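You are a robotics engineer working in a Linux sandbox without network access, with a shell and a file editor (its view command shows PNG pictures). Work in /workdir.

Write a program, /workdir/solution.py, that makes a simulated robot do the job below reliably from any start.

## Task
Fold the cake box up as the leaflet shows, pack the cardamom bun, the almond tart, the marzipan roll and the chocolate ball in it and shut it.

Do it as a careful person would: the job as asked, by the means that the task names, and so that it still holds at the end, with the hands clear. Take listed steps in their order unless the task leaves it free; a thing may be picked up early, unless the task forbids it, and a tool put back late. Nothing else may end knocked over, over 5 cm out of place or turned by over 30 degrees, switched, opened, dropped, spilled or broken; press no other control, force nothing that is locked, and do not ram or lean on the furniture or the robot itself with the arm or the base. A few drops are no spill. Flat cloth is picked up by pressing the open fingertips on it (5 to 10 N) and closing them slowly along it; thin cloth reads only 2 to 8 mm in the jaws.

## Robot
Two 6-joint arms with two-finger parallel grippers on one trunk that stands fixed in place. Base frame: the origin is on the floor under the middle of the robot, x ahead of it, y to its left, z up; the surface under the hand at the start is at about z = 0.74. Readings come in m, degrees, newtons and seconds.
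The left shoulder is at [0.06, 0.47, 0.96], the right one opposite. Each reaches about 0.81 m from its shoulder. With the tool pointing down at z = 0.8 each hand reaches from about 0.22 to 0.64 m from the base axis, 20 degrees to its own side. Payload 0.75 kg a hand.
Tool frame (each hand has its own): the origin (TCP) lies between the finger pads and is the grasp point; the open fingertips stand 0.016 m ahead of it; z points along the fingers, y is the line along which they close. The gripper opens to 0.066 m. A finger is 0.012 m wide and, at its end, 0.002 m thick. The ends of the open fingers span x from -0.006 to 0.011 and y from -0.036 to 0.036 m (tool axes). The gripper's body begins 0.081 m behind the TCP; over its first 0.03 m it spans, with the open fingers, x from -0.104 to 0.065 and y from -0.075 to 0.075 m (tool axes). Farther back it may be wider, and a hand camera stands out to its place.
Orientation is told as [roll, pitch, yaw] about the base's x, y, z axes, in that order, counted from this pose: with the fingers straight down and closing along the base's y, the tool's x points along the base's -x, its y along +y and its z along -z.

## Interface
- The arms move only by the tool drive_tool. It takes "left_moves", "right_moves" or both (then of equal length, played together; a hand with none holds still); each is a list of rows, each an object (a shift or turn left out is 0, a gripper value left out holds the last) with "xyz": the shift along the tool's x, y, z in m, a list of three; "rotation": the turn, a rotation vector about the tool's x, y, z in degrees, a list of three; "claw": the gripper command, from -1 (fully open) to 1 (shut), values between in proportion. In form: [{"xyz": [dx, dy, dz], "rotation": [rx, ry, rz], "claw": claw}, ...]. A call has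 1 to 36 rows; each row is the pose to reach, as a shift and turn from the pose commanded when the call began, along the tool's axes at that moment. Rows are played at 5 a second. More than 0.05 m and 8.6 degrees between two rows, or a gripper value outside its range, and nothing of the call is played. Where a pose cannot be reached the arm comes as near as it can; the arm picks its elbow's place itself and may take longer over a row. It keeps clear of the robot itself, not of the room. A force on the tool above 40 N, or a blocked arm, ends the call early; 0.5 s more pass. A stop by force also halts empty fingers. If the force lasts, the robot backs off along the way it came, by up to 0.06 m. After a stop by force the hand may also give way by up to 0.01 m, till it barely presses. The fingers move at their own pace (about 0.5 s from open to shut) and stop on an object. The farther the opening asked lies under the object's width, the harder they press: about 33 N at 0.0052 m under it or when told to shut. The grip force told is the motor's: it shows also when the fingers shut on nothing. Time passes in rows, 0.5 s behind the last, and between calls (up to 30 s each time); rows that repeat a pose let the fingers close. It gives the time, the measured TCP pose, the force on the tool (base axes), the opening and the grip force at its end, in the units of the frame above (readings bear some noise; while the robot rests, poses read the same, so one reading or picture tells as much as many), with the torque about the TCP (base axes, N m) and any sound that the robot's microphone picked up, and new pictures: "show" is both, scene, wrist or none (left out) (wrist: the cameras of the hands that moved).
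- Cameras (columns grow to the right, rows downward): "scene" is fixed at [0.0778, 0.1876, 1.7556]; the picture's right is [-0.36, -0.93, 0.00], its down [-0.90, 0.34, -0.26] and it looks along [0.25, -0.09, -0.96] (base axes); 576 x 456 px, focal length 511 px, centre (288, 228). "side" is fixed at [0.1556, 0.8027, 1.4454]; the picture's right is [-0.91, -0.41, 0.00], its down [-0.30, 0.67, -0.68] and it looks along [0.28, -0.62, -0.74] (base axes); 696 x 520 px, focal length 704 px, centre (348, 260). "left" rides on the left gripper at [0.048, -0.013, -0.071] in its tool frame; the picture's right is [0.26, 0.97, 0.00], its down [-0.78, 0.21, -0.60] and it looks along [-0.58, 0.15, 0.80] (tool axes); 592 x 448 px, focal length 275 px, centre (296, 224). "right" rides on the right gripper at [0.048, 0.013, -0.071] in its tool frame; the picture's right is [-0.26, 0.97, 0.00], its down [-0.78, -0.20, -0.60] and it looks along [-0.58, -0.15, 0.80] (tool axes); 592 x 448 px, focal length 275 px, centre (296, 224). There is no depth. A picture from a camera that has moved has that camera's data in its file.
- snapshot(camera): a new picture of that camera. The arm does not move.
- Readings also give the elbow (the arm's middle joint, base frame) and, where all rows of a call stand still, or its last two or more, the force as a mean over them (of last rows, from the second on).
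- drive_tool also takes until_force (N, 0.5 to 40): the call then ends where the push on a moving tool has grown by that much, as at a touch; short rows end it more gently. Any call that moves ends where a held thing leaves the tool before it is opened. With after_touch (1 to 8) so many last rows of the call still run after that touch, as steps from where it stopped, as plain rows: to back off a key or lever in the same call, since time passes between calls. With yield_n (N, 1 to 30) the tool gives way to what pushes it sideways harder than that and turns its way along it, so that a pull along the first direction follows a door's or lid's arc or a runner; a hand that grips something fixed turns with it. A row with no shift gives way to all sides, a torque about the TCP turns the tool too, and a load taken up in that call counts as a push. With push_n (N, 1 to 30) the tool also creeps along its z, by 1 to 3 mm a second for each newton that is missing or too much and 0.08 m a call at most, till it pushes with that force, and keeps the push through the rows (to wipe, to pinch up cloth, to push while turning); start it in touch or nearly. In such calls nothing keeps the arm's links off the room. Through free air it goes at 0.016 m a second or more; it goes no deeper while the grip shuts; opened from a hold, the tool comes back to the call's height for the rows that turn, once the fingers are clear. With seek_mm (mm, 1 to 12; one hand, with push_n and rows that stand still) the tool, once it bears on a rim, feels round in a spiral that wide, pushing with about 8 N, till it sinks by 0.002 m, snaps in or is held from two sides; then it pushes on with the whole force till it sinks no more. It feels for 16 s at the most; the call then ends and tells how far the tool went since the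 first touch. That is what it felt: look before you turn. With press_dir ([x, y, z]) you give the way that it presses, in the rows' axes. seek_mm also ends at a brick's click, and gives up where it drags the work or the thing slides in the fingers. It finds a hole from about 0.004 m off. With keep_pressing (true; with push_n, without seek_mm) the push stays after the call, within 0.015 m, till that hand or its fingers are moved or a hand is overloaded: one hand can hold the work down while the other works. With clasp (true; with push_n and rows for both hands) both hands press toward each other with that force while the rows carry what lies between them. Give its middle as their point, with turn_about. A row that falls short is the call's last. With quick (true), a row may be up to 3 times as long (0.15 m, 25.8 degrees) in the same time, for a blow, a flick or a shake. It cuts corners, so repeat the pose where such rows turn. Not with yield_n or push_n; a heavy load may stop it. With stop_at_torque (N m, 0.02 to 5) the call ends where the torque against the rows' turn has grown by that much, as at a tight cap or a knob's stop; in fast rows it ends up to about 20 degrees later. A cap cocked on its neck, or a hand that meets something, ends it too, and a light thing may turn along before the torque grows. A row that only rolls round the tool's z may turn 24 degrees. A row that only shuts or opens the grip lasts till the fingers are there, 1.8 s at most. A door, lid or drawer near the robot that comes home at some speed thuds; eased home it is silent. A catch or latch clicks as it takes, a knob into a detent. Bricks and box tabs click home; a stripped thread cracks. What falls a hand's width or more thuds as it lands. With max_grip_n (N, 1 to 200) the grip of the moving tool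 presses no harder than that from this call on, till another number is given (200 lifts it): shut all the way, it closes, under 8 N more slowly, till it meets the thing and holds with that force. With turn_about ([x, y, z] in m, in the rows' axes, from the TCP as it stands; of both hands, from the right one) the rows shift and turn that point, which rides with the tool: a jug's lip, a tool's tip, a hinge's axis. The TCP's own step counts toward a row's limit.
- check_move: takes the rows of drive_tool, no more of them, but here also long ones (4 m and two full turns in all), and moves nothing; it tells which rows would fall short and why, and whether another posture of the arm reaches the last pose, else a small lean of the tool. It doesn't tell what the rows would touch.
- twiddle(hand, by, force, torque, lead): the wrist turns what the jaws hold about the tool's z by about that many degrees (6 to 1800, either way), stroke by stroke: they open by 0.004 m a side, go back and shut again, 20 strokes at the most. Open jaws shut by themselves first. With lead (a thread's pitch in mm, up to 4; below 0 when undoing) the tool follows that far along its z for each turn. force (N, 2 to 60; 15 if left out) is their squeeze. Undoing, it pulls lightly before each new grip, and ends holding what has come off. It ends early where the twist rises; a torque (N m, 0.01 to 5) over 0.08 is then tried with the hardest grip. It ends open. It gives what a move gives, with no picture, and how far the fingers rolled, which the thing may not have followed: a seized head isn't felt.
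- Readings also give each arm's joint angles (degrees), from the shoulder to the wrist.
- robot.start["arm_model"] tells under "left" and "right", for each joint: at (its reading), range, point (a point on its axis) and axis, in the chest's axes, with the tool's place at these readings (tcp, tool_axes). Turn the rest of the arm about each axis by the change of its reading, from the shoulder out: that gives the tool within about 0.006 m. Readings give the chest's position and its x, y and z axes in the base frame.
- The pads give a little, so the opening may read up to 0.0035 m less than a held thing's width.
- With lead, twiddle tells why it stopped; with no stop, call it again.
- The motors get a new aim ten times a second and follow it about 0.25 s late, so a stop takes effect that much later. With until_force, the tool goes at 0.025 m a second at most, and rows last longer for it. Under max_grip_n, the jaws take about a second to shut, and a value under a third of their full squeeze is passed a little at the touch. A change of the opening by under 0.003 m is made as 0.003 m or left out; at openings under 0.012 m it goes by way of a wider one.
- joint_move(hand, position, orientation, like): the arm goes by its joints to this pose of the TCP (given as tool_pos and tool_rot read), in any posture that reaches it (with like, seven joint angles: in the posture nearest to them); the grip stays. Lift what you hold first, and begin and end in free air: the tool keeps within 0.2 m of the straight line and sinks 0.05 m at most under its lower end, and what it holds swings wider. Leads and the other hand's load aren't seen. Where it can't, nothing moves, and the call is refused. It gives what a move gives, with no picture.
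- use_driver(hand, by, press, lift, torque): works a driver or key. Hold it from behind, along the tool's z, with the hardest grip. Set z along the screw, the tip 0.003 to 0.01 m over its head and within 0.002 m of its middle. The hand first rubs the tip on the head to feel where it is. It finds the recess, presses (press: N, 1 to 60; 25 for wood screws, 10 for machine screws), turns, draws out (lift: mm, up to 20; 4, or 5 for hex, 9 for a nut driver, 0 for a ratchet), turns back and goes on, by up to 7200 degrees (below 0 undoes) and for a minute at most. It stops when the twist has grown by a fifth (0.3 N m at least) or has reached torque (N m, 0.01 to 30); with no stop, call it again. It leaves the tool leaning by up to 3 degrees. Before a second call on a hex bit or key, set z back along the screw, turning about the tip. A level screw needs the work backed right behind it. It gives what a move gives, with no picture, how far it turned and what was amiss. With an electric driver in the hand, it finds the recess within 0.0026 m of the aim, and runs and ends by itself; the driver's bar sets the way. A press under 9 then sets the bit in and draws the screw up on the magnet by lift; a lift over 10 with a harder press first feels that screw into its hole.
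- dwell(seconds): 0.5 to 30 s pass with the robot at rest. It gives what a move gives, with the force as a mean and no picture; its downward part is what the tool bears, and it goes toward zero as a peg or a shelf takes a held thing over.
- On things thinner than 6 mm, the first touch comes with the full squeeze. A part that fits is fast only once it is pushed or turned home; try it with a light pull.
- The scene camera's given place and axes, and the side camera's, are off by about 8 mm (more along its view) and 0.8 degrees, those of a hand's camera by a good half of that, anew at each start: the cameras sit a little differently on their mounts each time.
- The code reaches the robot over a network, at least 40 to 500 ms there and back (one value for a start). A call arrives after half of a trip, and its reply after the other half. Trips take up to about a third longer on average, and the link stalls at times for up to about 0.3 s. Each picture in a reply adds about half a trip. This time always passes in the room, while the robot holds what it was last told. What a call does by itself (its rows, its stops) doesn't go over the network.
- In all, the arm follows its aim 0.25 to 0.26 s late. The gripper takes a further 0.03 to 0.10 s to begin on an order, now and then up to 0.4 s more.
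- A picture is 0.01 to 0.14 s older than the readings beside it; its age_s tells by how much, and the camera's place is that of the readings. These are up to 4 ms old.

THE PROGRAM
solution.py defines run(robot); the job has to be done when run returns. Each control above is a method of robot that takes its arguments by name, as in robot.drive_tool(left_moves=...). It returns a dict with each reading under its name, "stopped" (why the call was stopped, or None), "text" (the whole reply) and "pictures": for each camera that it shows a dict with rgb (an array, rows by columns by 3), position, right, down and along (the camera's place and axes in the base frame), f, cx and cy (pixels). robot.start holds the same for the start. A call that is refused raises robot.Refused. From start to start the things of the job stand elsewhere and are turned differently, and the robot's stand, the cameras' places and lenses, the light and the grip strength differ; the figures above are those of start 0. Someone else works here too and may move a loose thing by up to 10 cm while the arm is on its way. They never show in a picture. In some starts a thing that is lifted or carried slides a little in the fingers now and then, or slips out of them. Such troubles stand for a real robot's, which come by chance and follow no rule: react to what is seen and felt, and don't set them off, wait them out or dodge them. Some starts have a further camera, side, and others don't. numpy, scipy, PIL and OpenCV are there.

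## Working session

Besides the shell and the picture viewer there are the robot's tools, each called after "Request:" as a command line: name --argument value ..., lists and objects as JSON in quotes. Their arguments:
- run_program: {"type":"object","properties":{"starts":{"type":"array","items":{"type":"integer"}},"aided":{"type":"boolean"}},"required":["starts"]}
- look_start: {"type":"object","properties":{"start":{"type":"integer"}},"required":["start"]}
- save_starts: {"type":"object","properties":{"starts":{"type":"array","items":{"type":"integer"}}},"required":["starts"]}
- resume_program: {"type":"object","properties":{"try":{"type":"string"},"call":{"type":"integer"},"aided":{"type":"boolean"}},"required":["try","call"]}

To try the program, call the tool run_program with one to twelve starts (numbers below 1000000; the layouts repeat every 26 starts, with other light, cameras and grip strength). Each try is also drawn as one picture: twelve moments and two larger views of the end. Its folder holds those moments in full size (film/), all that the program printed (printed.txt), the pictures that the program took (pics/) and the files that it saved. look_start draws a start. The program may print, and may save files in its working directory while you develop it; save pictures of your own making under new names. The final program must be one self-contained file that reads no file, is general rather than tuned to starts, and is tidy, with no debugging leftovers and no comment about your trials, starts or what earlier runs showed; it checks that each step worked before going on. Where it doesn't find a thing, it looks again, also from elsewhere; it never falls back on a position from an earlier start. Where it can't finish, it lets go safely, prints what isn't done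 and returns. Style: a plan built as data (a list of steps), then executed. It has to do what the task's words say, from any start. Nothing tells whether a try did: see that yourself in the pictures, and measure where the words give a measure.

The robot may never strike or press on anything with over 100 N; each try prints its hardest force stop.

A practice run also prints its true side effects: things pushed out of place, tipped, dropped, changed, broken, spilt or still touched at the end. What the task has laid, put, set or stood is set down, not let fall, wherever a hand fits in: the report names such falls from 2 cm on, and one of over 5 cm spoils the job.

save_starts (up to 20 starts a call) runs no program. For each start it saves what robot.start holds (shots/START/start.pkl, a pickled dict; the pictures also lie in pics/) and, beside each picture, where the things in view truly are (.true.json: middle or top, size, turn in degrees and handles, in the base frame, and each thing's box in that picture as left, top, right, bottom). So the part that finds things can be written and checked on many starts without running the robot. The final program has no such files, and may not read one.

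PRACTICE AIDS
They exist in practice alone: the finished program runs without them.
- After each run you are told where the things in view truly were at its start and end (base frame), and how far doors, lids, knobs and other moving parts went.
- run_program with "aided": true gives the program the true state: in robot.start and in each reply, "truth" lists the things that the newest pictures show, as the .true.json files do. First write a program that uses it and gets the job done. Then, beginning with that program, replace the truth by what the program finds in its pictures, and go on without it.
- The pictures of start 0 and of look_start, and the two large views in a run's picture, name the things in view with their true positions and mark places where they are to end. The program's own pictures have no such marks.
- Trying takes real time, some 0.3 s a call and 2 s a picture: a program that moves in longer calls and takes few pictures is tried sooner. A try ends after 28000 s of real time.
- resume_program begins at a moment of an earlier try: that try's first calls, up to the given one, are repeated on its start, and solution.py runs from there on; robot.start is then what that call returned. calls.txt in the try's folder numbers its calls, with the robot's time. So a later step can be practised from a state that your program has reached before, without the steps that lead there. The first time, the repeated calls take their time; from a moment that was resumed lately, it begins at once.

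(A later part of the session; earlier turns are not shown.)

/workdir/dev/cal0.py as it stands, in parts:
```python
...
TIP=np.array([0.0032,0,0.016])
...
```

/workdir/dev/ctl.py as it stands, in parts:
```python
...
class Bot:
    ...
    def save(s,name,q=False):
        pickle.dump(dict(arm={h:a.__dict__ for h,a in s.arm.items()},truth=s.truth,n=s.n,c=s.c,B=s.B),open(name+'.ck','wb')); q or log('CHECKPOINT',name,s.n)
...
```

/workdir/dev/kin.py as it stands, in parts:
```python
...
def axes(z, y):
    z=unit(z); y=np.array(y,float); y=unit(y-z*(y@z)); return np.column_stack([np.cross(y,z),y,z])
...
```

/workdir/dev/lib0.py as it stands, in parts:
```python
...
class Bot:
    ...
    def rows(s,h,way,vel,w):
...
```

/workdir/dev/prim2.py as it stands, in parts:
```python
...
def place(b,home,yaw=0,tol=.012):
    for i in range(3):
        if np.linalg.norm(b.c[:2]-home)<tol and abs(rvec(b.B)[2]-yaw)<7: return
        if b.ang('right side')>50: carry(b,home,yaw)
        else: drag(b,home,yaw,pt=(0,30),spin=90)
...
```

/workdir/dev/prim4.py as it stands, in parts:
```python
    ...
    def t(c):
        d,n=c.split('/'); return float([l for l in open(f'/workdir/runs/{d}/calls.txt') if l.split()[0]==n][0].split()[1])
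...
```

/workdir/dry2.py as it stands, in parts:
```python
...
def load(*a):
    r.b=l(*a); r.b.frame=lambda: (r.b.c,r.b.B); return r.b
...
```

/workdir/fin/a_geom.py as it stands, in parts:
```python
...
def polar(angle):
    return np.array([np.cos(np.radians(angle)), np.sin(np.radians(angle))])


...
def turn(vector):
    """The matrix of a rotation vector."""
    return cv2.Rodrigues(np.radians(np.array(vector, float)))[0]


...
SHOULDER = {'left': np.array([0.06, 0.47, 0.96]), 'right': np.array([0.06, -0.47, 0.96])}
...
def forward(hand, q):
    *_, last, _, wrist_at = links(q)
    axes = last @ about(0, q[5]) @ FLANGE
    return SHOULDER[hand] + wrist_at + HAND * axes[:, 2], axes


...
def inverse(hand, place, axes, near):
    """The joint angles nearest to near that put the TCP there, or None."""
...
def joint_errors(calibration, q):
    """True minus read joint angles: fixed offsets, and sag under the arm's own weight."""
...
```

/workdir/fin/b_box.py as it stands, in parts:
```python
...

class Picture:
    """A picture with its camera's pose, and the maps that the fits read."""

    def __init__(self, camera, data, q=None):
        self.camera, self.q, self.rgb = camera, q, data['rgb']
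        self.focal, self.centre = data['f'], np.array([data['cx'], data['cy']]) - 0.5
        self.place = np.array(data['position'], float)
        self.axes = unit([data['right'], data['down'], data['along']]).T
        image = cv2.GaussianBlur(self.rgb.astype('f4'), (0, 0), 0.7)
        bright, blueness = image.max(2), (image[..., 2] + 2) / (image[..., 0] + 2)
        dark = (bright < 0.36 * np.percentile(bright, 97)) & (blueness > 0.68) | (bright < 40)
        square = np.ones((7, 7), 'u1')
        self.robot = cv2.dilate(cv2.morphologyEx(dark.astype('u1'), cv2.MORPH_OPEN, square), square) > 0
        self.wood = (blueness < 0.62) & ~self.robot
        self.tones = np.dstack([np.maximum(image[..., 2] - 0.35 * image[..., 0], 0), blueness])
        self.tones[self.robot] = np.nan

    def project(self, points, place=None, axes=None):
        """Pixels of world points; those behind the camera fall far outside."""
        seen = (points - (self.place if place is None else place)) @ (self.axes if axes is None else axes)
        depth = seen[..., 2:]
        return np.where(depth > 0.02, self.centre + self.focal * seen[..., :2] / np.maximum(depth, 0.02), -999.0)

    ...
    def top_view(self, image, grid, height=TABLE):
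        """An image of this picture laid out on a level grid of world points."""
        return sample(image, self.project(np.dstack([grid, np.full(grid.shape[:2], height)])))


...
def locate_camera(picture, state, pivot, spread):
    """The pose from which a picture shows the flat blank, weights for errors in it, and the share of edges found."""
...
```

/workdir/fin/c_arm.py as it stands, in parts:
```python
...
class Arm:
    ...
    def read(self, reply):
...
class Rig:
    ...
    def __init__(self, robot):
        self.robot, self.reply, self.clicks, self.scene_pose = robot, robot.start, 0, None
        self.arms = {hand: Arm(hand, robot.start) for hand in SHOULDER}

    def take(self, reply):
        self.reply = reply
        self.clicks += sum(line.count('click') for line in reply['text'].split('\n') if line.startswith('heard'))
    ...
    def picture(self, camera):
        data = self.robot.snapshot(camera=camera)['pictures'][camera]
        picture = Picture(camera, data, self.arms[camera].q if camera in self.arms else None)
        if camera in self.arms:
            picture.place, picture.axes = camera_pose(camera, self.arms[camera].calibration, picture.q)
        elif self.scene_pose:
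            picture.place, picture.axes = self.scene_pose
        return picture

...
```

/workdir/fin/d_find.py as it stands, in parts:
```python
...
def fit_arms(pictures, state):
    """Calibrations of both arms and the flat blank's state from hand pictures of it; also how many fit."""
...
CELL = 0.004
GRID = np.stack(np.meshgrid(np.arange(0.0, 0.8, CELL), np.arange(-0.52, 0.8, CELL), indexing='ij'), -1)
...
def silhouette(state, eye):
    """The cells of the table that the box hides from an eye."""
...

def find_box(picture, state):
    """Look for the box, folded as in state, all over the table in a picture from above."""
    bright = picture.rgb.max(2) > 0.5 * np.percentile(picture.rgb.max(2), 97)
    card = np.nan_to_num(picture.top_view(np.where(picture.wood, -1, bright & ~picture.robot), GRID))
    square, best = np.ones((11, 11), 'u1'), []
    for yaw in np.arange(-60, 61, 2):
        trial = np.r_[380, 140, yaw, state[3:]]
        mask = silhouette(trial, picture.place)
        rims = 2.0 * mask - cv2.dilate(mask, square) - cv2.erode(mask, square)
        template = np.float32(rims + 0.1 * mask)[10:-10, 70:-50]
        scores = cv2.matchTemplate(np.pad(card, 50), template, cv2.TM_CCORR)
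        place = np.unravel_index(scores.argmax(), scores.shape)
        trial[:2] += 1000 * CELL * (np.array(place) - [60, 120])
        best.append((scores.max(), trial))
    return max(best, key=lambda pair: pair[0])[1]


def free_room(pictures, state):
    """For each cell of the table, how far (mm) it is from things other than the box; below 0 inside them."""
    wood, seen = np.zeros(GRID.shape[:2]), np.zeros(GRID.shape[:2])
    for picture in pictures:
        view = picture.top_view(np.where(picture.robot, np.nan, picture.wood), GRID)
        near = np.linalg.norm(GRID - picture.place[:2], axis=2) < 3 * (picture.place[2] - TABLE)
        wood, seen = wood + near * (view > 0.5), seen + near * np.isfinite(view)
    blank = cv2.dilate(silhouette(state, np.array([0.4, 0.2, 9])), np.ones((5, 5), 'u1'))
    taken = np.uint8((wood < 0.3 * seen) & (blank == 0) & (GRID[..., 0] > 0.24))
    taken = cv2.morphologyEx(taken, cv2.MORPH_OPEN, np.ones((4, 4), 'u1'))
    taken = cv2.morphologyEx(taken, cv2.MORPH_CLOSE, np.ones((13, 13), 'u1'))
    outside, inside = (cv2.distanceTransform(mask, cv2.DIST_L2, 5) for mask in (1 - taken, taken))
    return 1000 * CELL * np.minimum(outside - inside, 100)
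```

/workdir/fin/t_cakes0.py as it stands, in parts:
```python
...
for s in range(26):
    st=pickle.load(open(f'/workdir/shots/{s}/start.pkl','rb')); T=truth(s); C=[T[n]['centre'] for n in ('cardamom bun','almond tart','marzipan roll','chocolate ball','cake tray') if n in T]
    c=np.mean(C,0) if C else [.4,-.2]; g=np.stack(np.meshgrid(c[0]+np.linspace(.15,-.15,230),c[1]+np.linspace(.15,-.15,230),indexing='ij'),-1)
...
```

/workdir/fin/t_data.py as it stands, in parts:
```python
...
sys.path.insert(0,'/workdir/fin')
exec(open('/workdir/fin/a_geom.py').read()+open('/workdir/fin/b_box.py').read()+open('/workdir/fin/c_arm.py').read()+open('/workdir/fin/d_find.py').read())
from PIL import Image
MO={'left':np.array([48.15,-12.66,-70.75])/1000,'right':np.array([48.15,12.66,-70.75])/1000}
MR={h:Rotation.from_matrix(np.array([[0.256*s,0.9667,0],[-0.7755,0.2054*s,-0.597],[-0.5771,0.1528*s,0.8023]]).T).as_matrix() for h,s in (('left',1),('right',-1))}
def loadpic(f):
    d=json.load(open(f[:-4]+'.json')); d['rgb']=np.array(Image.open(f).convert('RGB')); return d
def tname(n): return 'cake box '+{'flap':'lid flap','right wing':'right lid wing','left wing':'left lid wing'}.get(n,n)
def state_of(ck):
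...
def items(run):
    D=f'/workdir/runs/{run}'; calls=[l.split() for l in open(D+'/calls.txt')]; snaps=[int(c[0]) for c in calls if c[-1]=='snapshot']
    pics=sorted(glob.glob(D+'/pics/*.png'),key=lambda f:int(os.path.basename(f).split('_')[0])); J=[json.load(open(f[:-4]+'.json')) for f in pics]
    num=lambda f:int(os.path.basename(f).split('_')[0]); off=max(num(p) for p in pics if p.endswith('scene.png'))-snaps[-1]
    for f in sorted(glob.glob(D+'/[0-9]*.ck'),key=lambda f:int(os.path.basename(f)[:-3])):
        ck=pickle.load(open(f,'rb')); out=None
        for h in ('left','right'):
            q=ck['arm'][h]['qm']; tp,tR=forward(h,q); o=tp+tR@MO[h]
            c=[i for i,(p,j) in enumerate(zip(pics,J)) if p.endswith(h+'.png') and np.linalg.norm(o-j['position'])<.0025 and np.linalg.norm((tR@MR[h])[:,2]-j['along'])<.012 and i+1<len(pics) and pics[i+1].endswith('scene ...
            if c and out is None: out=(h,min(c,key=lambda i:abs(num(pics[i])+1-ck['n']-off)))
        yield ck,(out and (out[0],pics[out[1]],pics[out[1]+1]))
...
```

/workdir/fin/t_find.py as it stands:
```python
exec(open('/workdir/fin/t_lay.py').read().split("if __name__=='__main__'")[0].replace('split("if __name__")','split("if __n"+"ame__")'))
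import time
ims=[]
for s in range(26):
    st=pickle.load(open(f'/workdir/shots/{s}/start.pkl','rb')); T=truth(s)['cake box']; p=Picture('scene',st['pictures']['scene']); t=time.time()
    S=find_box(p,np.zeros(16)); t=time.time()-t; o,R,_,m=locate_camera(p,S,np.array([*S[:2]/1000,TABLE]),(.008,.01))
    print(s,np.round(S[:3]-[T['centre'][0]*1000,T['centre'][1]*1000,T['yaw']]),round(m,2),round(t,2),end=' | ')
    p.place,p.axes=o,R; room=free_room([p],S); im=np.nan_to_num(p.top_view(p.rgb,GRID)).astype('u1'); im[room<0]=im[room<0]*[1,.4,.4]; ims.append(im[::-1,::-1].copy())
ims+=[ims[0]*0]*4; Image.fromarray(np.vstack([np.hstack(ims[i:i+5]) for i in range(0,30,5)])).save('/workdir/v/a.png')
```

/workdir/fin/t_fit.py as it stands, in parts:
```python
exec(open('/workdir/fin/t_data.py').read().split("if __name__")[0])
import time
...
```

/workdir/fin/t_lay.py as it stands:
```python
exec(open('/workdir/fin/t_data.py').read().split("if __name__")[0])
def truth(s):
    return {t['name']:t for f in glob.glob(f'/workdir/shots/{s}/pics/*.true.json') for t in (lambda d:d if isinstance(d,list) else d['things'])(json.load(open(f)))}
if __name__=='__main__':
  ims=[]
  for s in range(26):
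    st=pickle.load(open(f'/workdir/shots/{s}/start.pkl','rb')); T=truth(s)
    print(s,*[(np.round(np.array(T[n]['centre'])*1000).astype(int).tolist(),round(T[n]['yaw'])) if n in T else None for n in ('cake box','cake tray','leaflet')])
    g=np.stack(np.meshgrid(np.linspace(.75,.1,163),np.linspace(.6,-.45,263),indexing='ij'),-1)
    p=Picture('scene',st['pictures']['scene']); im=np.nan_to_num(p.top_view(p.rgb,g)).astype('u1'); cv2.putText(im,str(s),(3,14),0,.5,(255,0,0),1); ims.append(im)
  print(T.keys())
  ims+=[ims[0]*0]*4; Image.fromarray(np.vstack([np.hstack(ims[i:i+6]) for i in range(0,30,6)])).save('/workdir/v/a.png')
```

```bash
cd /workdir; python3 - <<'E'
import pickle,numpy as np,cv2
A=[]
for s in range(26):
    st=pickle.load(open(f'/workdir/shots/{s}/start.pkl','rb'))
    for c in ('scene','left','right'):
        im=cv2.GaussianBlur(st['pictures'][c]['rgb'].astype('f4'),(0,0),1.5).reshape(-1,3); im=im[(im[:,0]>90)&(im[:,0]<245)]; t=im/im[:,:1]; b=t[:,2]
        A.append(np.median(t[b<1.15*np.percentile(b,10)],0))
A=np.array(A); print(np.median(A,0),A.min(0),A.max(0),np.corrcoef(A[:,1],A[:,2])[0,1])
E
python3 - <<'E'
s=open('/workdir/fin/a_geom.py').read()
s=s.replace('''class Picture:
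    """A picture with its camera's pose, and the maps that the fits read."""

    def __init__(self, camera, data, q=None):
''','''def white_balance(rgb):
    """Gains that take out a camera's colour cast, from a picture that shows much of the wooden table."""
    colours = cv2.GaussianBlur(rgb.astype('f4'), (0, 0), 1.5).reshape(-1, 3)
    colours = colours[(colours[:, 0] > 90) & (colours[:, 0] < 245)]
    tints = colours / colours[:, :1]
    wood = tints[tints[:, 2] < 1.15 * np.percentile(tints[:, 2], 10)]
    return np.float32(np.clip(np.array([1, 0.78, 0.55]) / np.median(wood, 0), 0.75, 1.25))


class Picture:
    """A picture with its camera's pose, and the maps that the fits read."""

    def __init__(self, camera, data, gains, q=None):
''').replace("image = cv2.GaussianBlur(self.rgb.astype('f4'), (0, 0), 0.7)\n","self.image = image = cv2.GaussianBlur(self.rgb * gains, (0, 0), 0.7)\n").replace("blueness < 0.62","blueness < 0.65")
open('/workdir/fin/a_geom.py','w').write(s) if 'class Picture' in s else 0
print('class Picture' in s)
E
grep -n "class Picture" fin/*.py
```

```text
[1.         0.78429246 0.54280174] [1.        0.7298975 0.4720086] [1.         0.8562279  0.66525245] 0.8996671202713165
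False
fin/b_box.py:3:class Picture:
```

```bash
cd /workdir; python3 - <<'E'
s=open('/workdir/fin/b_box.py').read()
s=s.replace('''class Picture:
    """A picture with its camera's pose, and the maps that the fits read."""

    def __init__(self, camera, data, q=None):
''','''def white_balance(rgb):
    """Gains that take out a camera's colour cast, from a picture that shows much of the wooden table."""
    colours = cv2.GaussianBlur(rgb.astype('f4'), (0, 0), 1.5).reshape(-1, 3)
    colours = colours[(colours[:, 0] > 90) & (colours[:, 0] < 245)]
    if len(colours) < 5000:
        return np.ones(3, 'f4')
    tints = colours / colours[:, :1]
    wood = tints[tints[:, 2] < 1.15 * np.percentile(tints[:, 2], 10)]
    return np.float32(np.clip([1, 0.785, 0.54] / np.median(wood, 0), 0.75, 1.25))


class Picture:
    """A picture with its camera's pose, and the maps that the fits read."""

    def __init__(self, camera, data, gains, q=None):
''').replace("image = cv2.GaussianBlur(self.rgb.astype('f4'), (0, 0), 0.7)\n","self.image = image = cv2.GaussianBlur(self.rgb * gains, (0, 0), 0.7)\n").replace("blueness < 0.62","blueness < 0.65")
open('/workdir/fin/b_box.py','w').write(s)
s=open('/workdir/fin/c_arm.py').read()
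s=s.replace("Picture(camera, data, self.arms","Picture(camera, data, self.gains[camera], self.arms").replace('''for hand in SHOULDER}

    def take''','''for hand in SHOULDER}
        self.gains = {camera: white_balance(data['rgb']) for camera, data in robot.start['pictures'].items()}

    def take''')
open('/workdir/fin/c_arm.py','w').write(s)
s=open('/workdir/fin/t_data.py').read()
s=s.replace("def tname(","_P=Picture\nGAIN={}\ndef Picture(c,d,q=None):\n    return _P(c,d,GAIN.get(c,white_balance(d['rgb'])),q)\ndef gains(run):\n    for c in ('scene','left','right'): GAIN[c]=white_balance(loadpic(sorted(glob.glob(f'/workdir/runs/{run}/pics/*_{c}.png'),key=lambda f:int(os.path.basename(f).split('_')[0]))[0])['rgb'])\ndef tname(").replace("    D=f'/workdir/runs/{run}';","    gains(run); D=f'/workdir/runs/{run}';")
open('/workdir/fin/t_data.py','w').write(s)
E
python3 fin/t_find.py; echo; python3 fin/t_fit.py 062_start28,062_start45,062_start48 -s | tail -1; ls runs/062_start28/pics | head -50 | tr '\n' ' '; cat runs/062_start28/pics/004_left.json; python3 fin/t_find.py >/dev/null
```

```text
0 [-9. -7.  1.] 0.88 0.19 | 1 [ 8. -5.  1.] 0.92 0.17 | 2 [ 12. -25.   2.] 0.91 0.18 | 3 [-5. 25.  0.] 0.91 0.18 | 4 [-9. 10. -1.] 0.92 0.18 | 5 [8. 5. 1.] 0.81 0.17 | 6 [10. 15.  0.] 0.91 0.18 | 7 [-8. -7. -1.] 0.92 0.18 | 8 [370. -46. -54.] 0.14 0.18 | 9 [ -8. -17.   0.] 0.55 0.19 | 10 [-5.  3.  0.] 0.95 0.18 | 11 [ 3. -1. -1.] 1.0 0.18 | 12 [328. -26. -47.] 0.08 0.18 | 13 [-29.  12.   1.] 0.85 0.18 | 14 [ 9. -8.  0.] 0.95 0.18 | 15 [-7.  5.  0.] 0.96 0.18 | 16 [-11.  11.  -1.] 0.99 0.18 | 17 [ 7.  6. -1.] 0.94 0.19 | 18 [-9. 17.  0.] 0.75 0.18 | 19 [-14.  18.  -1.] 0.83 0.18 | 20 [ 19. -21.   0.] 0.9 0.18 | 21 [ 2. 23.  1.] 0.92 0.17 | 22 [6. 5. 0.] 0.83 0.18 | 23 [16. -1.  0.] 0.87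 0.18 | 24 [-22.  -3.  -1.] 0.91 0.18 | 25 [-12. -11.   0.] 0.79 0.17 | 
95 [0.4 0.5 0.1 0.5 0.1] [0.9 1.5 0.3 3.3 0.2]
000_left.json 000_left.png 000_right.json 000_right.png 000_scene.json 000_scene.png 000_side.json 000_side.png 003_scene.json 003_scene.png 005_left.json 005_left.png 008_left.json 008_left.png 010_left.json 010_left.png 013_left.json 013_left.png 015_left.json 015_left.png 018_left.json 018_left.png 023_right.json 023_right.png 025_right.json 025_right.png 028_right.json 028_right.png 031_right.json 031_right.png 034_right.json 034_right.png 040_right.json 040_right.png 056_scene.json 056_scene.png 098_left.json 098_left.png 099_scene.json 099_scene.png 1002_left.json 1002_left.png 1006_left.json 1006_left.png 1007_scene.json 1007_scene.png 1018_scene.json 1018_scene.png 1029_scene.json 1029_scene.png cat: runs/062_start28/pics/004_left.json: No such file or directory
```

View /workdir/v/a.png

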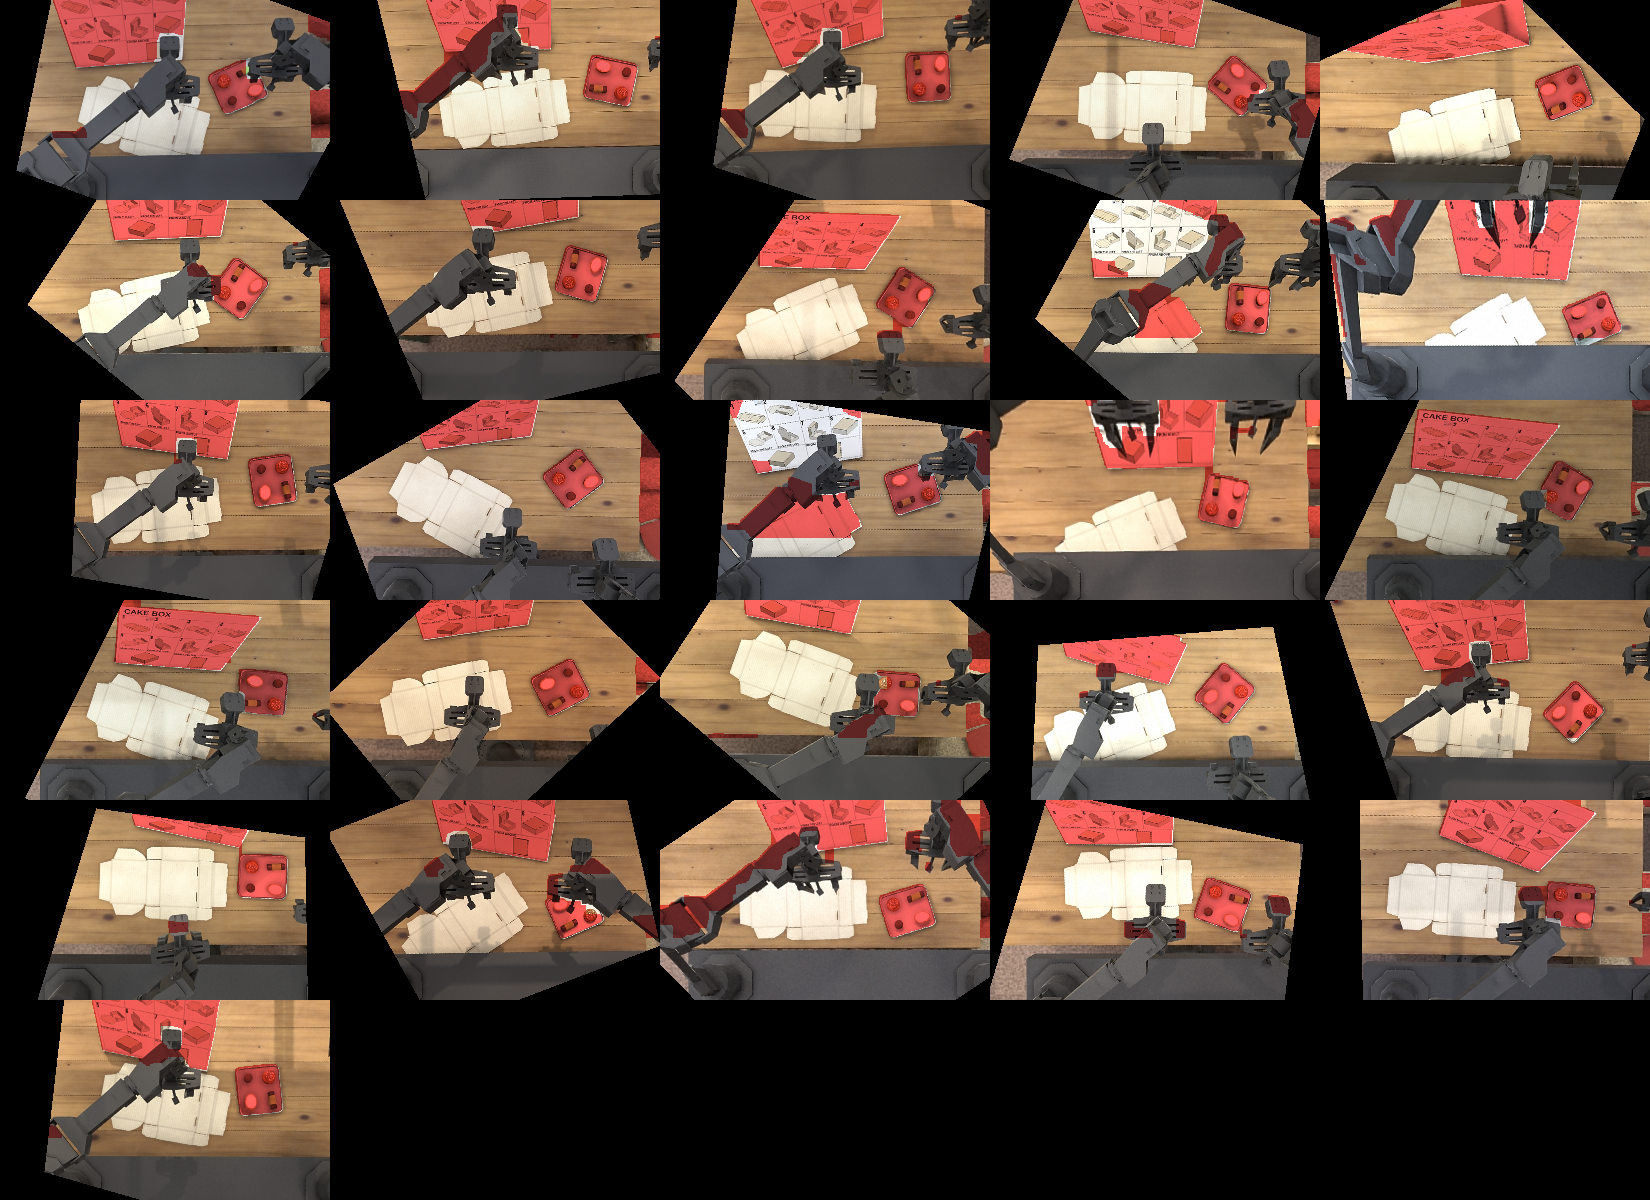

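```bash
cd /workdir; python3 - <<'E'
s=open('/workdir/fin/d_find.py').read()
a=s.index("def find_box("); b=s.index("def free_room(")
s=s[:a]+'''def find_box(picture, state):
    """Look for the box, folded as in state, all over the table in a picture from above; None if it isn't there."""
    bright = picture.rgb.max(2) > 0.5 * np.percentile(picture.rgb.max(2), 97)
    card = np.pad(np.nan_to_num(picture.top_view(np.where(picture.wood, -1, bright & ~picture.robot), GRID)), 50)
    square, trials = np.ones((11, 11), 'u1'), []
    for yaw in np.arange(-60, 61, 2):
        trial = np.r_[380, 140, yaw, state[3:]]
        mask = silhouette(trial, picture.place)
        rims = 2.0 * mask - cv2.dilate(mask, square) - cv2.erode(mask, square)
        scores = cv2.matchTemplate(card, np.float32(rims + 0.1 * mask)[10:-10, 70:-50], cv2.TM_CCORR)[:105]
        trial[:2] += 1000 * CELL * (np.array(np.unravel_index(scores.argmax(), scores.shape)) - [60, 120])
        trials.append((scores.max(), trial))
    peaks = [trial for i, trial in enumerate(trials) if trial[0] >= max(t[0] for t in trials[max(i - 3, 0):i + 4])]
    found = [(locate_camera(picture, trial, np.r_[trial[:2] / 1000, TABLE], (0.006, 0.01))[-1], trial)
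             for _, trial in sorted(peaks, key=lambda peak: -peak[0])[:4]]
    match, trial = max(found, key=lambda pair: pair[0])
    return trial if match > 0.35 else None


'''+s[b:]
open('/workdir/fin/d_find.py','w').write(s)
s=open('/workdir/fin/t_find.py').read()
s=s.replace("t=time.time()-t;","t=time.time()-t\n    if S is None: print(s,'none'); continue\n   ")
open('/workdir/fin/t_find.py','w').write(s)
E
python3 fin/t_find.py; cat runs/062_start28/pics/005_left.json; grep CAL runs/062_start*/log.txt | cut -c1-250
cat > fin/t_cal.py <<'E'
exec(open('/workdir/fin/t_lay.py').read().split("if __name__=='__main__'")[0].replace('split("if __name__")','split("if __n"+"ame__")'))
import time
np.set_printoptions(precision=1,suppress=True,linewidth=220); rng=np.random.default_rng(0)
for run in sys.argv[1].split(','):
    gains(run); s=int(run.split('start')[1]); T=truth(s%26)['cake box']; S0=np.zeros(16); S0[:3]=[T['centre'][0]*1000,T['centre'][1]*1000,T['yaw']]
    ck=pickle.load(open(sorted(glob.glob(f'/workdir/runs/{run}/[0-9]*.ck'))[0],'rb')); P=[]
    for f in sorted(glob.glob(f'/workdir/runs/{run}/pics/0[0-4]?_*.png')):
        h=f[:-4].split('_')[-1]
        if h not in MO or '000_' in f: continue
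        p=Picture(h,loadpic(f)); R=Rotation.from_matrix(p.axes@MR[h].T).as_matrix(); p.q=inverse(h,p.place-R@MO[h],R,np.array([0,0,1.5,0,1.2,0])); P.append(p)
    for k in range(3):
        S=S0.copy(); S[:3]+=rng.normal(size=3)*[16,16,1.3]; t=time.time(); C,S1,n=fit_arms(P,S); t=time.time()-t; E=[]
        for p in P:
            a=forward(p.camera,p.q+joint_errors(C[p.camera],p.q)); b=forward(p.camera,p.q+joint_errors(ck['arm'][p.camera]['x'],p.q))
            f=lambda a,S: turn([0,0,-S[2]])@((a[0]+a[1]@TIP)*1000-[*S[:2],0]); E.append(f(a,S1)-f(b,S0))
        print(run,len(P),n,f'{t:.1f}s',(S-S0)[:3],'->',(S1-S0)[:3],'tip diff',np.mean(E,0),np.abs(E).max(0))
E
python3 fin/t_cal.py 062_start28,062_start45,062_start48
```

```text
0 [-9. -7.  1.] 0.88 0.36 | 1 [ 8. -5.  1.] 0.92 0.33 | 2 [ 12. -25.   2.] 0.91 0.3 | 3 [-5. 25.  0.] 0.91 0.28 | 4 [-9. 10. -1.] 0.92 0.32 | 5 [8. 5. 1.] 0.81 0.3 | 6 [10. 15.  0.] 0.91 0.33 | 7 [-8. -7. -1.] 0.92 0.32 | 8 [ 2. 10. -4.] 0.81 0.33 | 9 [ -8. -17.   0.] 0.55 0.33 | 10 [-5.  3.  0.] 0.95 0.31 | 11 [ 3. -1. -1.] 1.0 0.3 | 12 [0. 6. 1.] 0.56 0.32 | 13 [-29.  12.   1.] 0.85 0.32 | 14 [ 9. -8.  0.] 0.95 0.3 | 15 [-7.  5.  0.] 0.96 0.31 | 16 [-11.  11.  -1.] 0.99 0.31 | 17 [ 7.  6. -1.] 0.94 0.29 | 18 [-9. 17.  0.] 0.75 0.29 | 19 [-14.  18.  -1.] 0.83 0.32 | 20 [ 19. -21.   0.] 0.9 0.28 | 21 [ 2. 23.  1.] 0.92 0.3 | 22 [6. 5. 0.] 0.83 0.31 | 23 [16. -1.  0.] 0.87 0.32 | 24 [-22.  -3.  -1.] 0.91 0.27 | 25 [-12. -11.   0.] 0.79 0.3 | {"position": [0.3918, 0.3379, 0.9519], "right": [0.9814, 0.191, -0.0168], "down": [0.1621, -0.7798, 0.6046], "along": [0.1024, -0.5962, -0.7963], "f": 274.7, "cx": 296.0, "cy": 224.0, "age_s": 0.034}runs/062_start28/log.txt:CAL left [ 1.7 -0.3 -0.1] [0.3 0.4 0.1] [ 0.16  0.27  0.22  0.69  0.71 -0.93 -1.5   1.76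  1.67 -0.   -0.04 -0.01  0.12 -0.01  0.  ] 0.3302841382898573 [np.int64(263), np.int64(214), np.int64(139), np.int64(212), np.int64(158)
runs/062_start28/log.txt:CAL right [-6.7  1.6  1.6] [-0.4 -0.3 -0.1] [-0.06 -0.13 -0.21 -0.08  0.48 -0.53 -0.64  1.99 -2.44  0.   -0.   -0.1   0.04  0.11  0.  ] 0.2891174125967123 [np.int64(156), np.int64(195), np.int64(238), np.int64(215), np.int64(
runs/062_start45/log.txt:CAL left [-0.2 -1.2 -3.7] [-0.1  0.3 -0.1] [ 0.28  0.01  0.04  0.3  -0.14  0.27 -0.39 -0.09  0.59 -0.    0.01 -0.   -0.05  0.02  0.  ] 0.16506196102559917 [np.int64(287), np.int64(229), np.int64(130), np.int64(199), np.int64(
runs/062_start45/log.txt:CAL right [-2.5 -1.  -1.4] [ 0.  -0.3 -0.2] [ 0.16 -0.3   0.07 -0.14  0.49 -0.18 -0.09  0.92 -4.4  -0.   -0.04 -0.02 -0.14  0.06  0.  ] 0.2972406062624753 [np.int64(150), np.int64(203), np.int64(221), np.int64(205), np.int64(
runs/062_start48/log.txt:CAL left [0.2 1.9 4.9] [ 1.   0.1 -0.4] [-0.35 -0.59  0.14  2.11  0.94 -1.41 -4.36  2.69 -0.34  0.   -0.02  0.02  0.54  0.03  0.  ] 0.5026476807828112 [np.int64(263), np.int64(199), np.int64(108), np.int64(215), np.int64(128)
runs/062_start48/log.txt:CAL right [-4.   1.6  4.6] [ 0.1 -0.1  0.6] [-0.34 -0.21 -0.38 -0.43 -0.37 -0.04  1.57 -0.31  3.67 -0.    0.    0.09  0.36  0.01  0.  ] 0.2049918248954468 [np.int64(177), np.int64(205), np.int64(247), np.int64(216), np.int64(
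062_start28 12 6 1.9s [ 2.  -2.1  0.8] -> [-4.4 -1.7 -0. ] tip diff [0.4 0.3 0.2] [0.7 0.9 0.6]
062_start28 12 6 2.0s [ 1.7 -8.6  0.5] -> [-4.4 -1.8 -0. ] tip diff [0.4 0.3 0.2] [0.7 0.8 0.6]
062_start28 12 6 1.9s [20.9 15.2 -0.9] -> [-4.3 -1.7 -0. ] tip diff [0.4 0.3 0.2] [0.7 0.8 0.6]
062_start45 12 6 1.9s [-20.2 -10.    0.1] -> [-2.5 -0.9 -0.1] tip diff [ 0.7 -0.5  0.4] [1.5 0.9 0.9]
062_start45 12 6 1.8s [-37.2  -3.5  -1.6] -> [-2.5 -1.  -0.1] tip diff [ 0.7 -0.5  0.4] [1.5 0.9 0.9]
062_start45 12 6 1.7s [-11.7  -8.7  -0.4] -> [-2.5 -1.  -0.1] tip diff [ 0.7 -0.5  0.4] [1.5 0.9 0.9]
062_start48 12 6 1.7s [ 6.6 16.7 -0.2] -> [-4.   0.5  0.5] tip diff [ 0.2  1.3 -0. ] [0.5 2.3 1.5]
062_start48 12 6 1.9s [ 21.9 -10.6   0.5] -> [-3.9  0.3  0.5] tip diff [ 0.2  1.3 -0. ] [0.5 2.3 1.5]
062_start48 12 6 2.1s [14.5  1.5 -1. ] -> [-3.9  0.4  0.5] tip diff [ 0.2  1.3 -0. ] [0.5 2.2 1.5]
```

```bash
cd /workdir
cat > fin/t_cakes1.py <<'E'
exec(open('/workdir/fin/t_lay.py').read().split("if __name__=='__main__'")[0].replace('split("if __name__")','split("if __n"+"ame__")'))
N=('cardamom bun','almond tart','marzipan roll','chocolate ball'); rows={n:[] for n in N}
for s in range(26):
    st=pickle.load(open(f'/workdir/shots/{s}/start.pkl','rb')); T=truth(s)
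    for c in ('right','left'):
        p=Picture(c,st['pictures'][c])
        for n in N:
            if n not in T: continue
            C=np.array(T[n]['centre']); u=p.project(C); d=np.linalg.norm(C-p.place); r=.055*p.focal/d
            if r<u[0]<592-r and r<u[1]<448-r:
                im=np.clip(p.image,0,255).astype('u1')[int(u[1]-r):int(u[1]+r),int(u[0]-r):int(u[0]+r)]; rows[n].append((d,cv2.resize(im,(150,150),interpolation=cv2.INTER_CUBIC)))
    if s==0: print([T[n] for n in N])
print([len(v) for v in rows.values()])
Image.fromarray(np.vstack([np.hstack([i for d,i in sorted(v,key=lambda a:a[0])[:10]]) for v in rows.values()])).save('/workdir/v/a.png')
E
python3 fin/t_cakes1.py
```

```text
[{'name': 'cardamom bun', 'centre': [0.471, -0.09, 0.757], 'size': [0.054, 0.054, 0.026], 'yaw': -157.0, 'tilt': 0, 'foot_top_z': [0.744, 0.77], 'box': [72, 123, 118, 155]}, {'name': 'almond tart', 'centre': [0.43, -0.207, 0.757], 'size': [0.063, 0.045, 0.026], 'yaw': -73.0, 'tilt': 0, 'foot_top_z': [0.744, 0.769], 'box': [0, 75, 14, 107]}, {'name': 'marzipan roll', 'centre': [0.51, -0.175, 0.756], 'size': [0.068, 0.026, 0.023], 'yaw': -62.0, 'tilt': 2, 'foot_top_z': [0.744, 0.768], 'box': [4, 141, 64, 161]}, {'name': 'chocolate ball', 'centre': [0.393, -0.12, 0.759], 'size': [0.035, 0.035, 0.03], 'yaw': -157.0, 'tilt': 0, 'foot_top_z': [0.744, 0.773], 'box': [33, 58, 74, 92]}]
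[32, 25, 30, 25]
```

View /workdir/v/a.png

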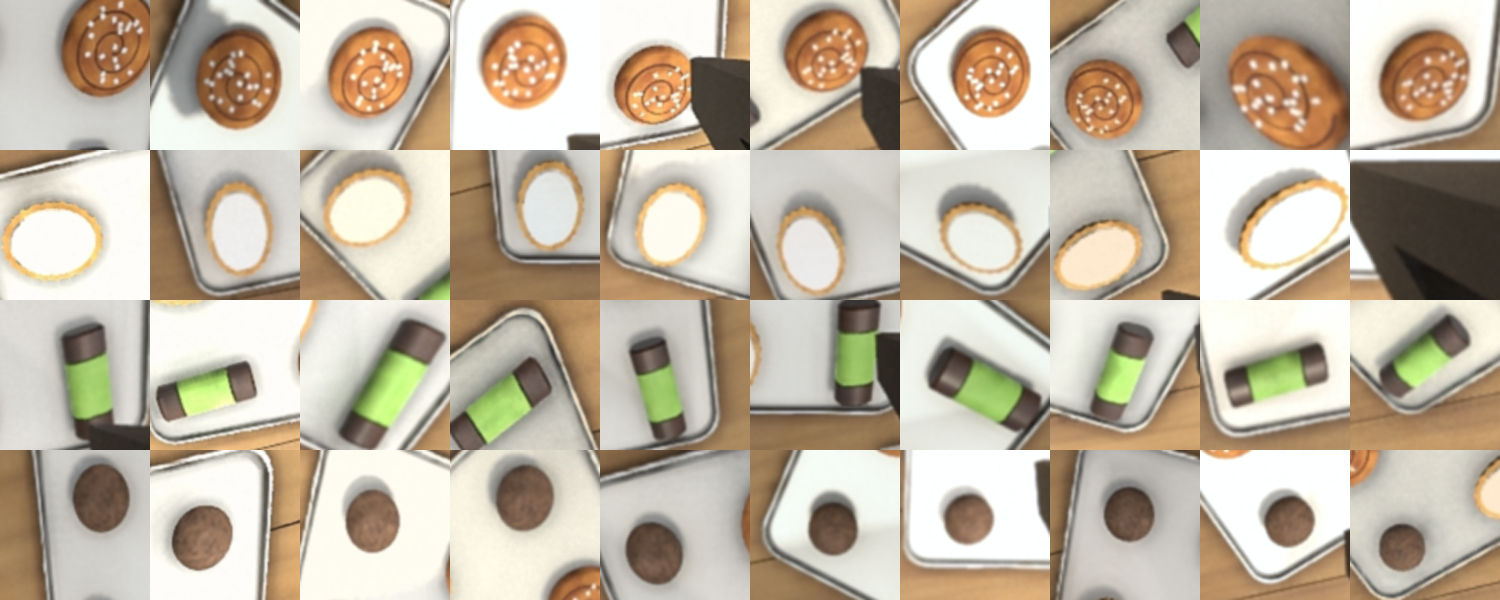

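```bash
cd /workdir; cat > fin/t_cakes2.py <<'E'
exec(open('/workdir/fin/t_lay.py').read().split("if __name__=='__main__'")[0].replace('split("if __name__")','split("if __n"+"ame__")'))
import matplotlib
E
python3 -c "import matplotlib" 2>&1 | tail -1
cat > fin/t_cakes2.py <<'E'
exec(open('/workdir/fin/t_lay.py').read().split("if __name__=='__main__'")[0].replace('split("if __name__")','split("if __n"+"ame__")'))
A=Image.open('/workdir/v/a.png'); A=np.array(A).astype('f4')
def st(n,boxes):
    P=np.vstack([A[y-r:y+r,x-r:x+r].reshape(-1,3) for x,y,r in boxes]); t=(P+2)/(P[:,:1]+2)
    print(n,*[np.round(np.percentile(v,[5,25,50,75,95]),2) for v in (t[:,1],t[:,2],P.max(1))])
st('bun',[(105,50,25),(238,78,27),(370,72,27),(523,62,27),(655,85,22),(826,50,27),(990,74,25),(1103,100,24),(1285,95,35),(1424,75,28)])
st('ball',[(101,497,18),(202,538,18),(372,521,18),(525,497,18),(654,553,18),(833,528,15),(968,518,15),(1129,514,15),(1289,521,15),(1402,548,14)])
st('green',[(88,388,15),(205,392,12),(395,383,15),(505,402,13),(657,388,12),(858,348,13),(985,390,14),(1120,373,12),(1275,375,13),(1425,355,13)])
st('ends',[(84,345,11),(242,380,8),(420,340,12),(366,425,11),(648,354,10),(860,315,9),(947,372,9),(1134,340,9),(1312,362,8),(1453,333,9)])
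st('icing',[(52,240,20),(239,229,18),(367,207,18),(550,205,18),(671,223,18),(811,252,18),(981,238,18),(1098,255,15),(1293,220,15)])
st('rim',[(52,204,2),(239,186,2),(367,172,2),(550,165,2),(675,187,2),(806,211,2),(975,205,2),(1098,224,2),(1258,200,2),(8,240,2),(1248,225,2)])
st('wood',[(1040,275,8),(610,280,8),(170,270,10),(735,400,8),(10,550,8),(1180,580,10),(320,440,6)])
st('tray',[(30,110,10),(170,60,8),(20,350,10),(1080,550,10),(1220,40,10),(370,485,3),(700,520,10)])
st('finger',[(725,90,15),(885,100,10),(1420,220,30),(125,440,8)])
E
python3 fin/t_cakes2.py
```

```text
ModuleNotFoundError: No module named 'matplotlib'
bun [0.62 0.65 0.67 0.74 0.89] [0.36 0.39 0.42 0.56 0.8 ] [135. 169. 194. 218. 245.]
ball [0.76 0.77 0.78 0.78 0.79] [0.6  0.62 0.63 0.64 0.65] [ 90. 102. 116. 134. 157.]
green [1.2  1.25 1.26 1.27 1.29] [0.63 0.65 0.66 0.67 0.69] [165. 194. 207. 228. 255.]
ends [0.81 0.84 0.86 0.88 0.96] [0.68 0.75 0.78 0.8  0.84] [ 62.  88. 109. 125. 145.]
icing [0.92 0.99 1.   1.   1.02] [0.82 0.95 0.98 0.99 1.01] [231. 237. 253. 254. 255.]
rim [0.74 0.76 0.77 0.8  0.97] [0.43 0.45 0.47 0.52 0.93] [135.5  170.75 201.   227.25 248.25]
wood [0.77 0.78 0.79 0.98 0.99] [0.54 0.55 0.56 0.95 0.96] [137. 148. 160. 191. 209.]
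tray [0.98 0.98 0.99 1.   1.01] [0.93 0.94 0.96 0.98 1.  ] [122. 174. 210. 215. 221.]
finger [0.85 0.87 0.88 0.89 0.91] [0.71 0.73 0.74 0.76 0.79] [52. 57. 60. 64. 68.]
```

```bash
cd /workdir; cat >> fin/d_find.py <<'E'


# Colours as green over red and blue over red, with how far each may stray.
TINTS = {'orange': ((0.64, 0.40), (0.06, 0.12)), 'cocoa': ((0.775, 0.635), (0.04, 0.04)),
         'green': ((1.25, 0.67), (0.13, 0.12)), 'chocolate': ((0.85, 0.77), (0.06, 0.08)),
         'golden': ((0.77, 0.47), (0.08, 0.13)), 'white': ((1.0, 0.97), (0.07, 0.11))}

# A cake is drawn in layers, each a colour and level rings (half length, half width, height) round
# which it is stretched. girth is the height of its widest part; slot is its place in the box with
# the heading along which the jaws close there.
Cake = namedtuple('Cake', 'layers corners girth slot')
CAKES = {
    'cardamom bun': Cake([('orange', [(24, 24, 1), (27, 27, 7), (27, 27, 12), (24, 24, 19), (15, 15, 25)])],
                         1, 11, (22, 32, 151)),
    'almond tart': Cake([('golden', [(24, 16, 0), (31.5, 22.5, 21)]), ('white', [(27.5, 18.5, 23)])],
                        1, 16, (-22, -15, 174)),
    'marzipan roll': Cake([('chocolate', [(34, 6, 1), (34, 13, 11), (34, 7, 22)]),
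                           ('green', [(18, 6, 1), (18, 13, 11), (18, 7, 22)])], 0.2, 11, (50, -14, 155)),
    'chocolate ball': Cake([('cocoa', [(10, 10, 2), (16, 16, 8), (17.5, 17.5, 14), (15, 15, 22), (8, 8, 28)])],
                           1, 14, (-46, 38, 205))}
Sighting = namedtuple('Sighting', 'match place yaw')


def half_sizes(cake):
    return np.max(cake.layers[0][1], 0)[:2]


def cake_masks(cake, yaw, eye, cell, size):
    """Where each layer of a cake shows in a top view from an eye (mm from its foot), and a band round them."""
    circle = polar(np.arange(0, 360, 15)).T
    circle, labels = np.sign(circle) * np.abs(circle) ** cake.corners, np.zeros((size, size), 'u1')
    for i, (_, rings) in enumerate(cake.layers, 1):
        points = np.vstack([np.c_[circle * ring[:2], np.full(len(circle), ring[2])] for ring in rings])
        points = points @ turn([0, 0, yaw]).T
        points = eye + (points - eye) * (eye[2] - cake.girth) / (eye[2] - points[:, 2:])
        corners = np.round((points[:, 1::-1] / cell + size // 2) * 16).astype('i4')
        cv2.fillConvexPoly(labels, cv2.convexHull(corners), i, shift=4)
    band = cv2.dilate(labels, cv2.getStructuringElement(cv2.MORPH_ELLIPSE, (2 * round(6 / cell) + 1,) * 2))
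    masks = [labels == i for i in range(1, len(cake.layers) + 1)] + [(band > 0) & (labels == 0)]
    return [np.float32(mask / max(mask.sum(), 1)) for mask in masks]


def find_cake(picture, cake, near, reach):
    """The best sighting of a cake whose foot is within reach (mm) of near."""
    for cell, reach in ((2.0, reach), (1.0, 6)):
        margin, count = round(60 / cell), round(reach / cell)
        steps = np.arange(-margin - count, margin + count + 1) * cell / 1000
        grid = near[:2] + np.stack(np.meshgrid(steps, steps, indexing='ij'), -1)
        view = picture.top_view(picture.image, grid, near[2] + cake.girth / 1000) + 2
        likeness = [np.nan_to_num(np.clip(2 - np.linalg.norm((view[..., 1:] / view[..., :1] - TINTS[colour][0])
                                                             / TINTS[colour][1], axis=2), 0, 1)).astype('f4')
                    for colour, _ in cake.layers]
        sightings = []
        for yaw in np.arange(0, 180, 5 * cell) if np.ptp(half_sizes(cake)) else [0]:
            masks = cake_masks(cake, yaw, 1000 * (picture.place - near), cell, 2 * margin + 1)
            *layers, band = [cv2.matchTemplate(image, mask, cv2.TM_CCORR)
                             for image, mask in zip(likeness + likeness[:1], masks)]
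            scores = np.prod(layers, 0) * (1 - 0.7 * band)
            shift = (np.array(np.unravel_index(scores.argmax(), scores.shape)) - count) * cell / 1000
            sightings.append(Sighting(float(scores.max()), near + [*shift, 0], yaw))
        best = max(sightings, key=lambda sighting: sighting.match)
        near = best.place
    return best
E
cat > fin/t_cakes3.py <<'E'
exec(open('/workdir/fin/t_lay.py').read().split("if __name__=='__main__'")[0].replace('split("if __name__")','split("if __n"+"ame__")'))
import time
rows={n:[] for n in CAKES}; cam=sys.argv[1]
for s in range(26):
    st=pickle.load(open(f'/workdir/shots/{s}/start.pkl','rb')); T=truth(s); p=Picture(cam,st['pictures'][cam])
    for n,k in CAKES.items():
        if n not in T: continue
        C=np.array(T[n]['centre']); u=p.project(C)
        if not (50<u[0]<540 and 50<u[1]<400): continue
        t=time.time(); f=find_cake(p,k,np.array([.42,-.2,.744]),200); t=time.time()-t; e=(f.place-C)[:2]*1000; ey=(f.yaw-T[n]['yaw']+90)%180-90
        st_=np.arange(-60,61)/1000; g=f.place[:2]+np.stack(np.meshgrid(st_,st_,indexing='ij'),-1); im=np.clip(np.nan_to_num(p.top_view(p.image,g,.744+k.girth/1000)),0,255).astype('u1')
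        for m in cake_masks(k,f.yaw,1000*(p.place-f.place),1.,121)[:-1]: cv2.drawContours(im,cv2.findContours(np.uint8(m>0),cv2.RETR_EXTERNAL,1)[0],-1,(0,0,255),1)
        cv2.putText(im,f'{s} {f.match:.2f} {np.linalg.norm(e):.0f} {ey:.0f}',(1,12),0,.4,(255,0,0),1); rows[n].append((f.match,im))
print([len(v) for v in rows.values()],t)
Image.fromarray(np.vstack([np.hstack(([i for d,i in sorted(v,key=lambda a:a[0])]+[v[0][1]*0]*26)[k:k+13]) for v in rows.values() for k in (0,13)])).save('/workdir/v/a.png')
E
python3 fin/t_cakes3.py right; cp v/a.png v/b.png; python3 fin/t_cakes3.py scene
```

```text
[19, 19, 21, 18] 0.0088653564453125
[26, 26, 26, 26] 0.00899505615234375
```

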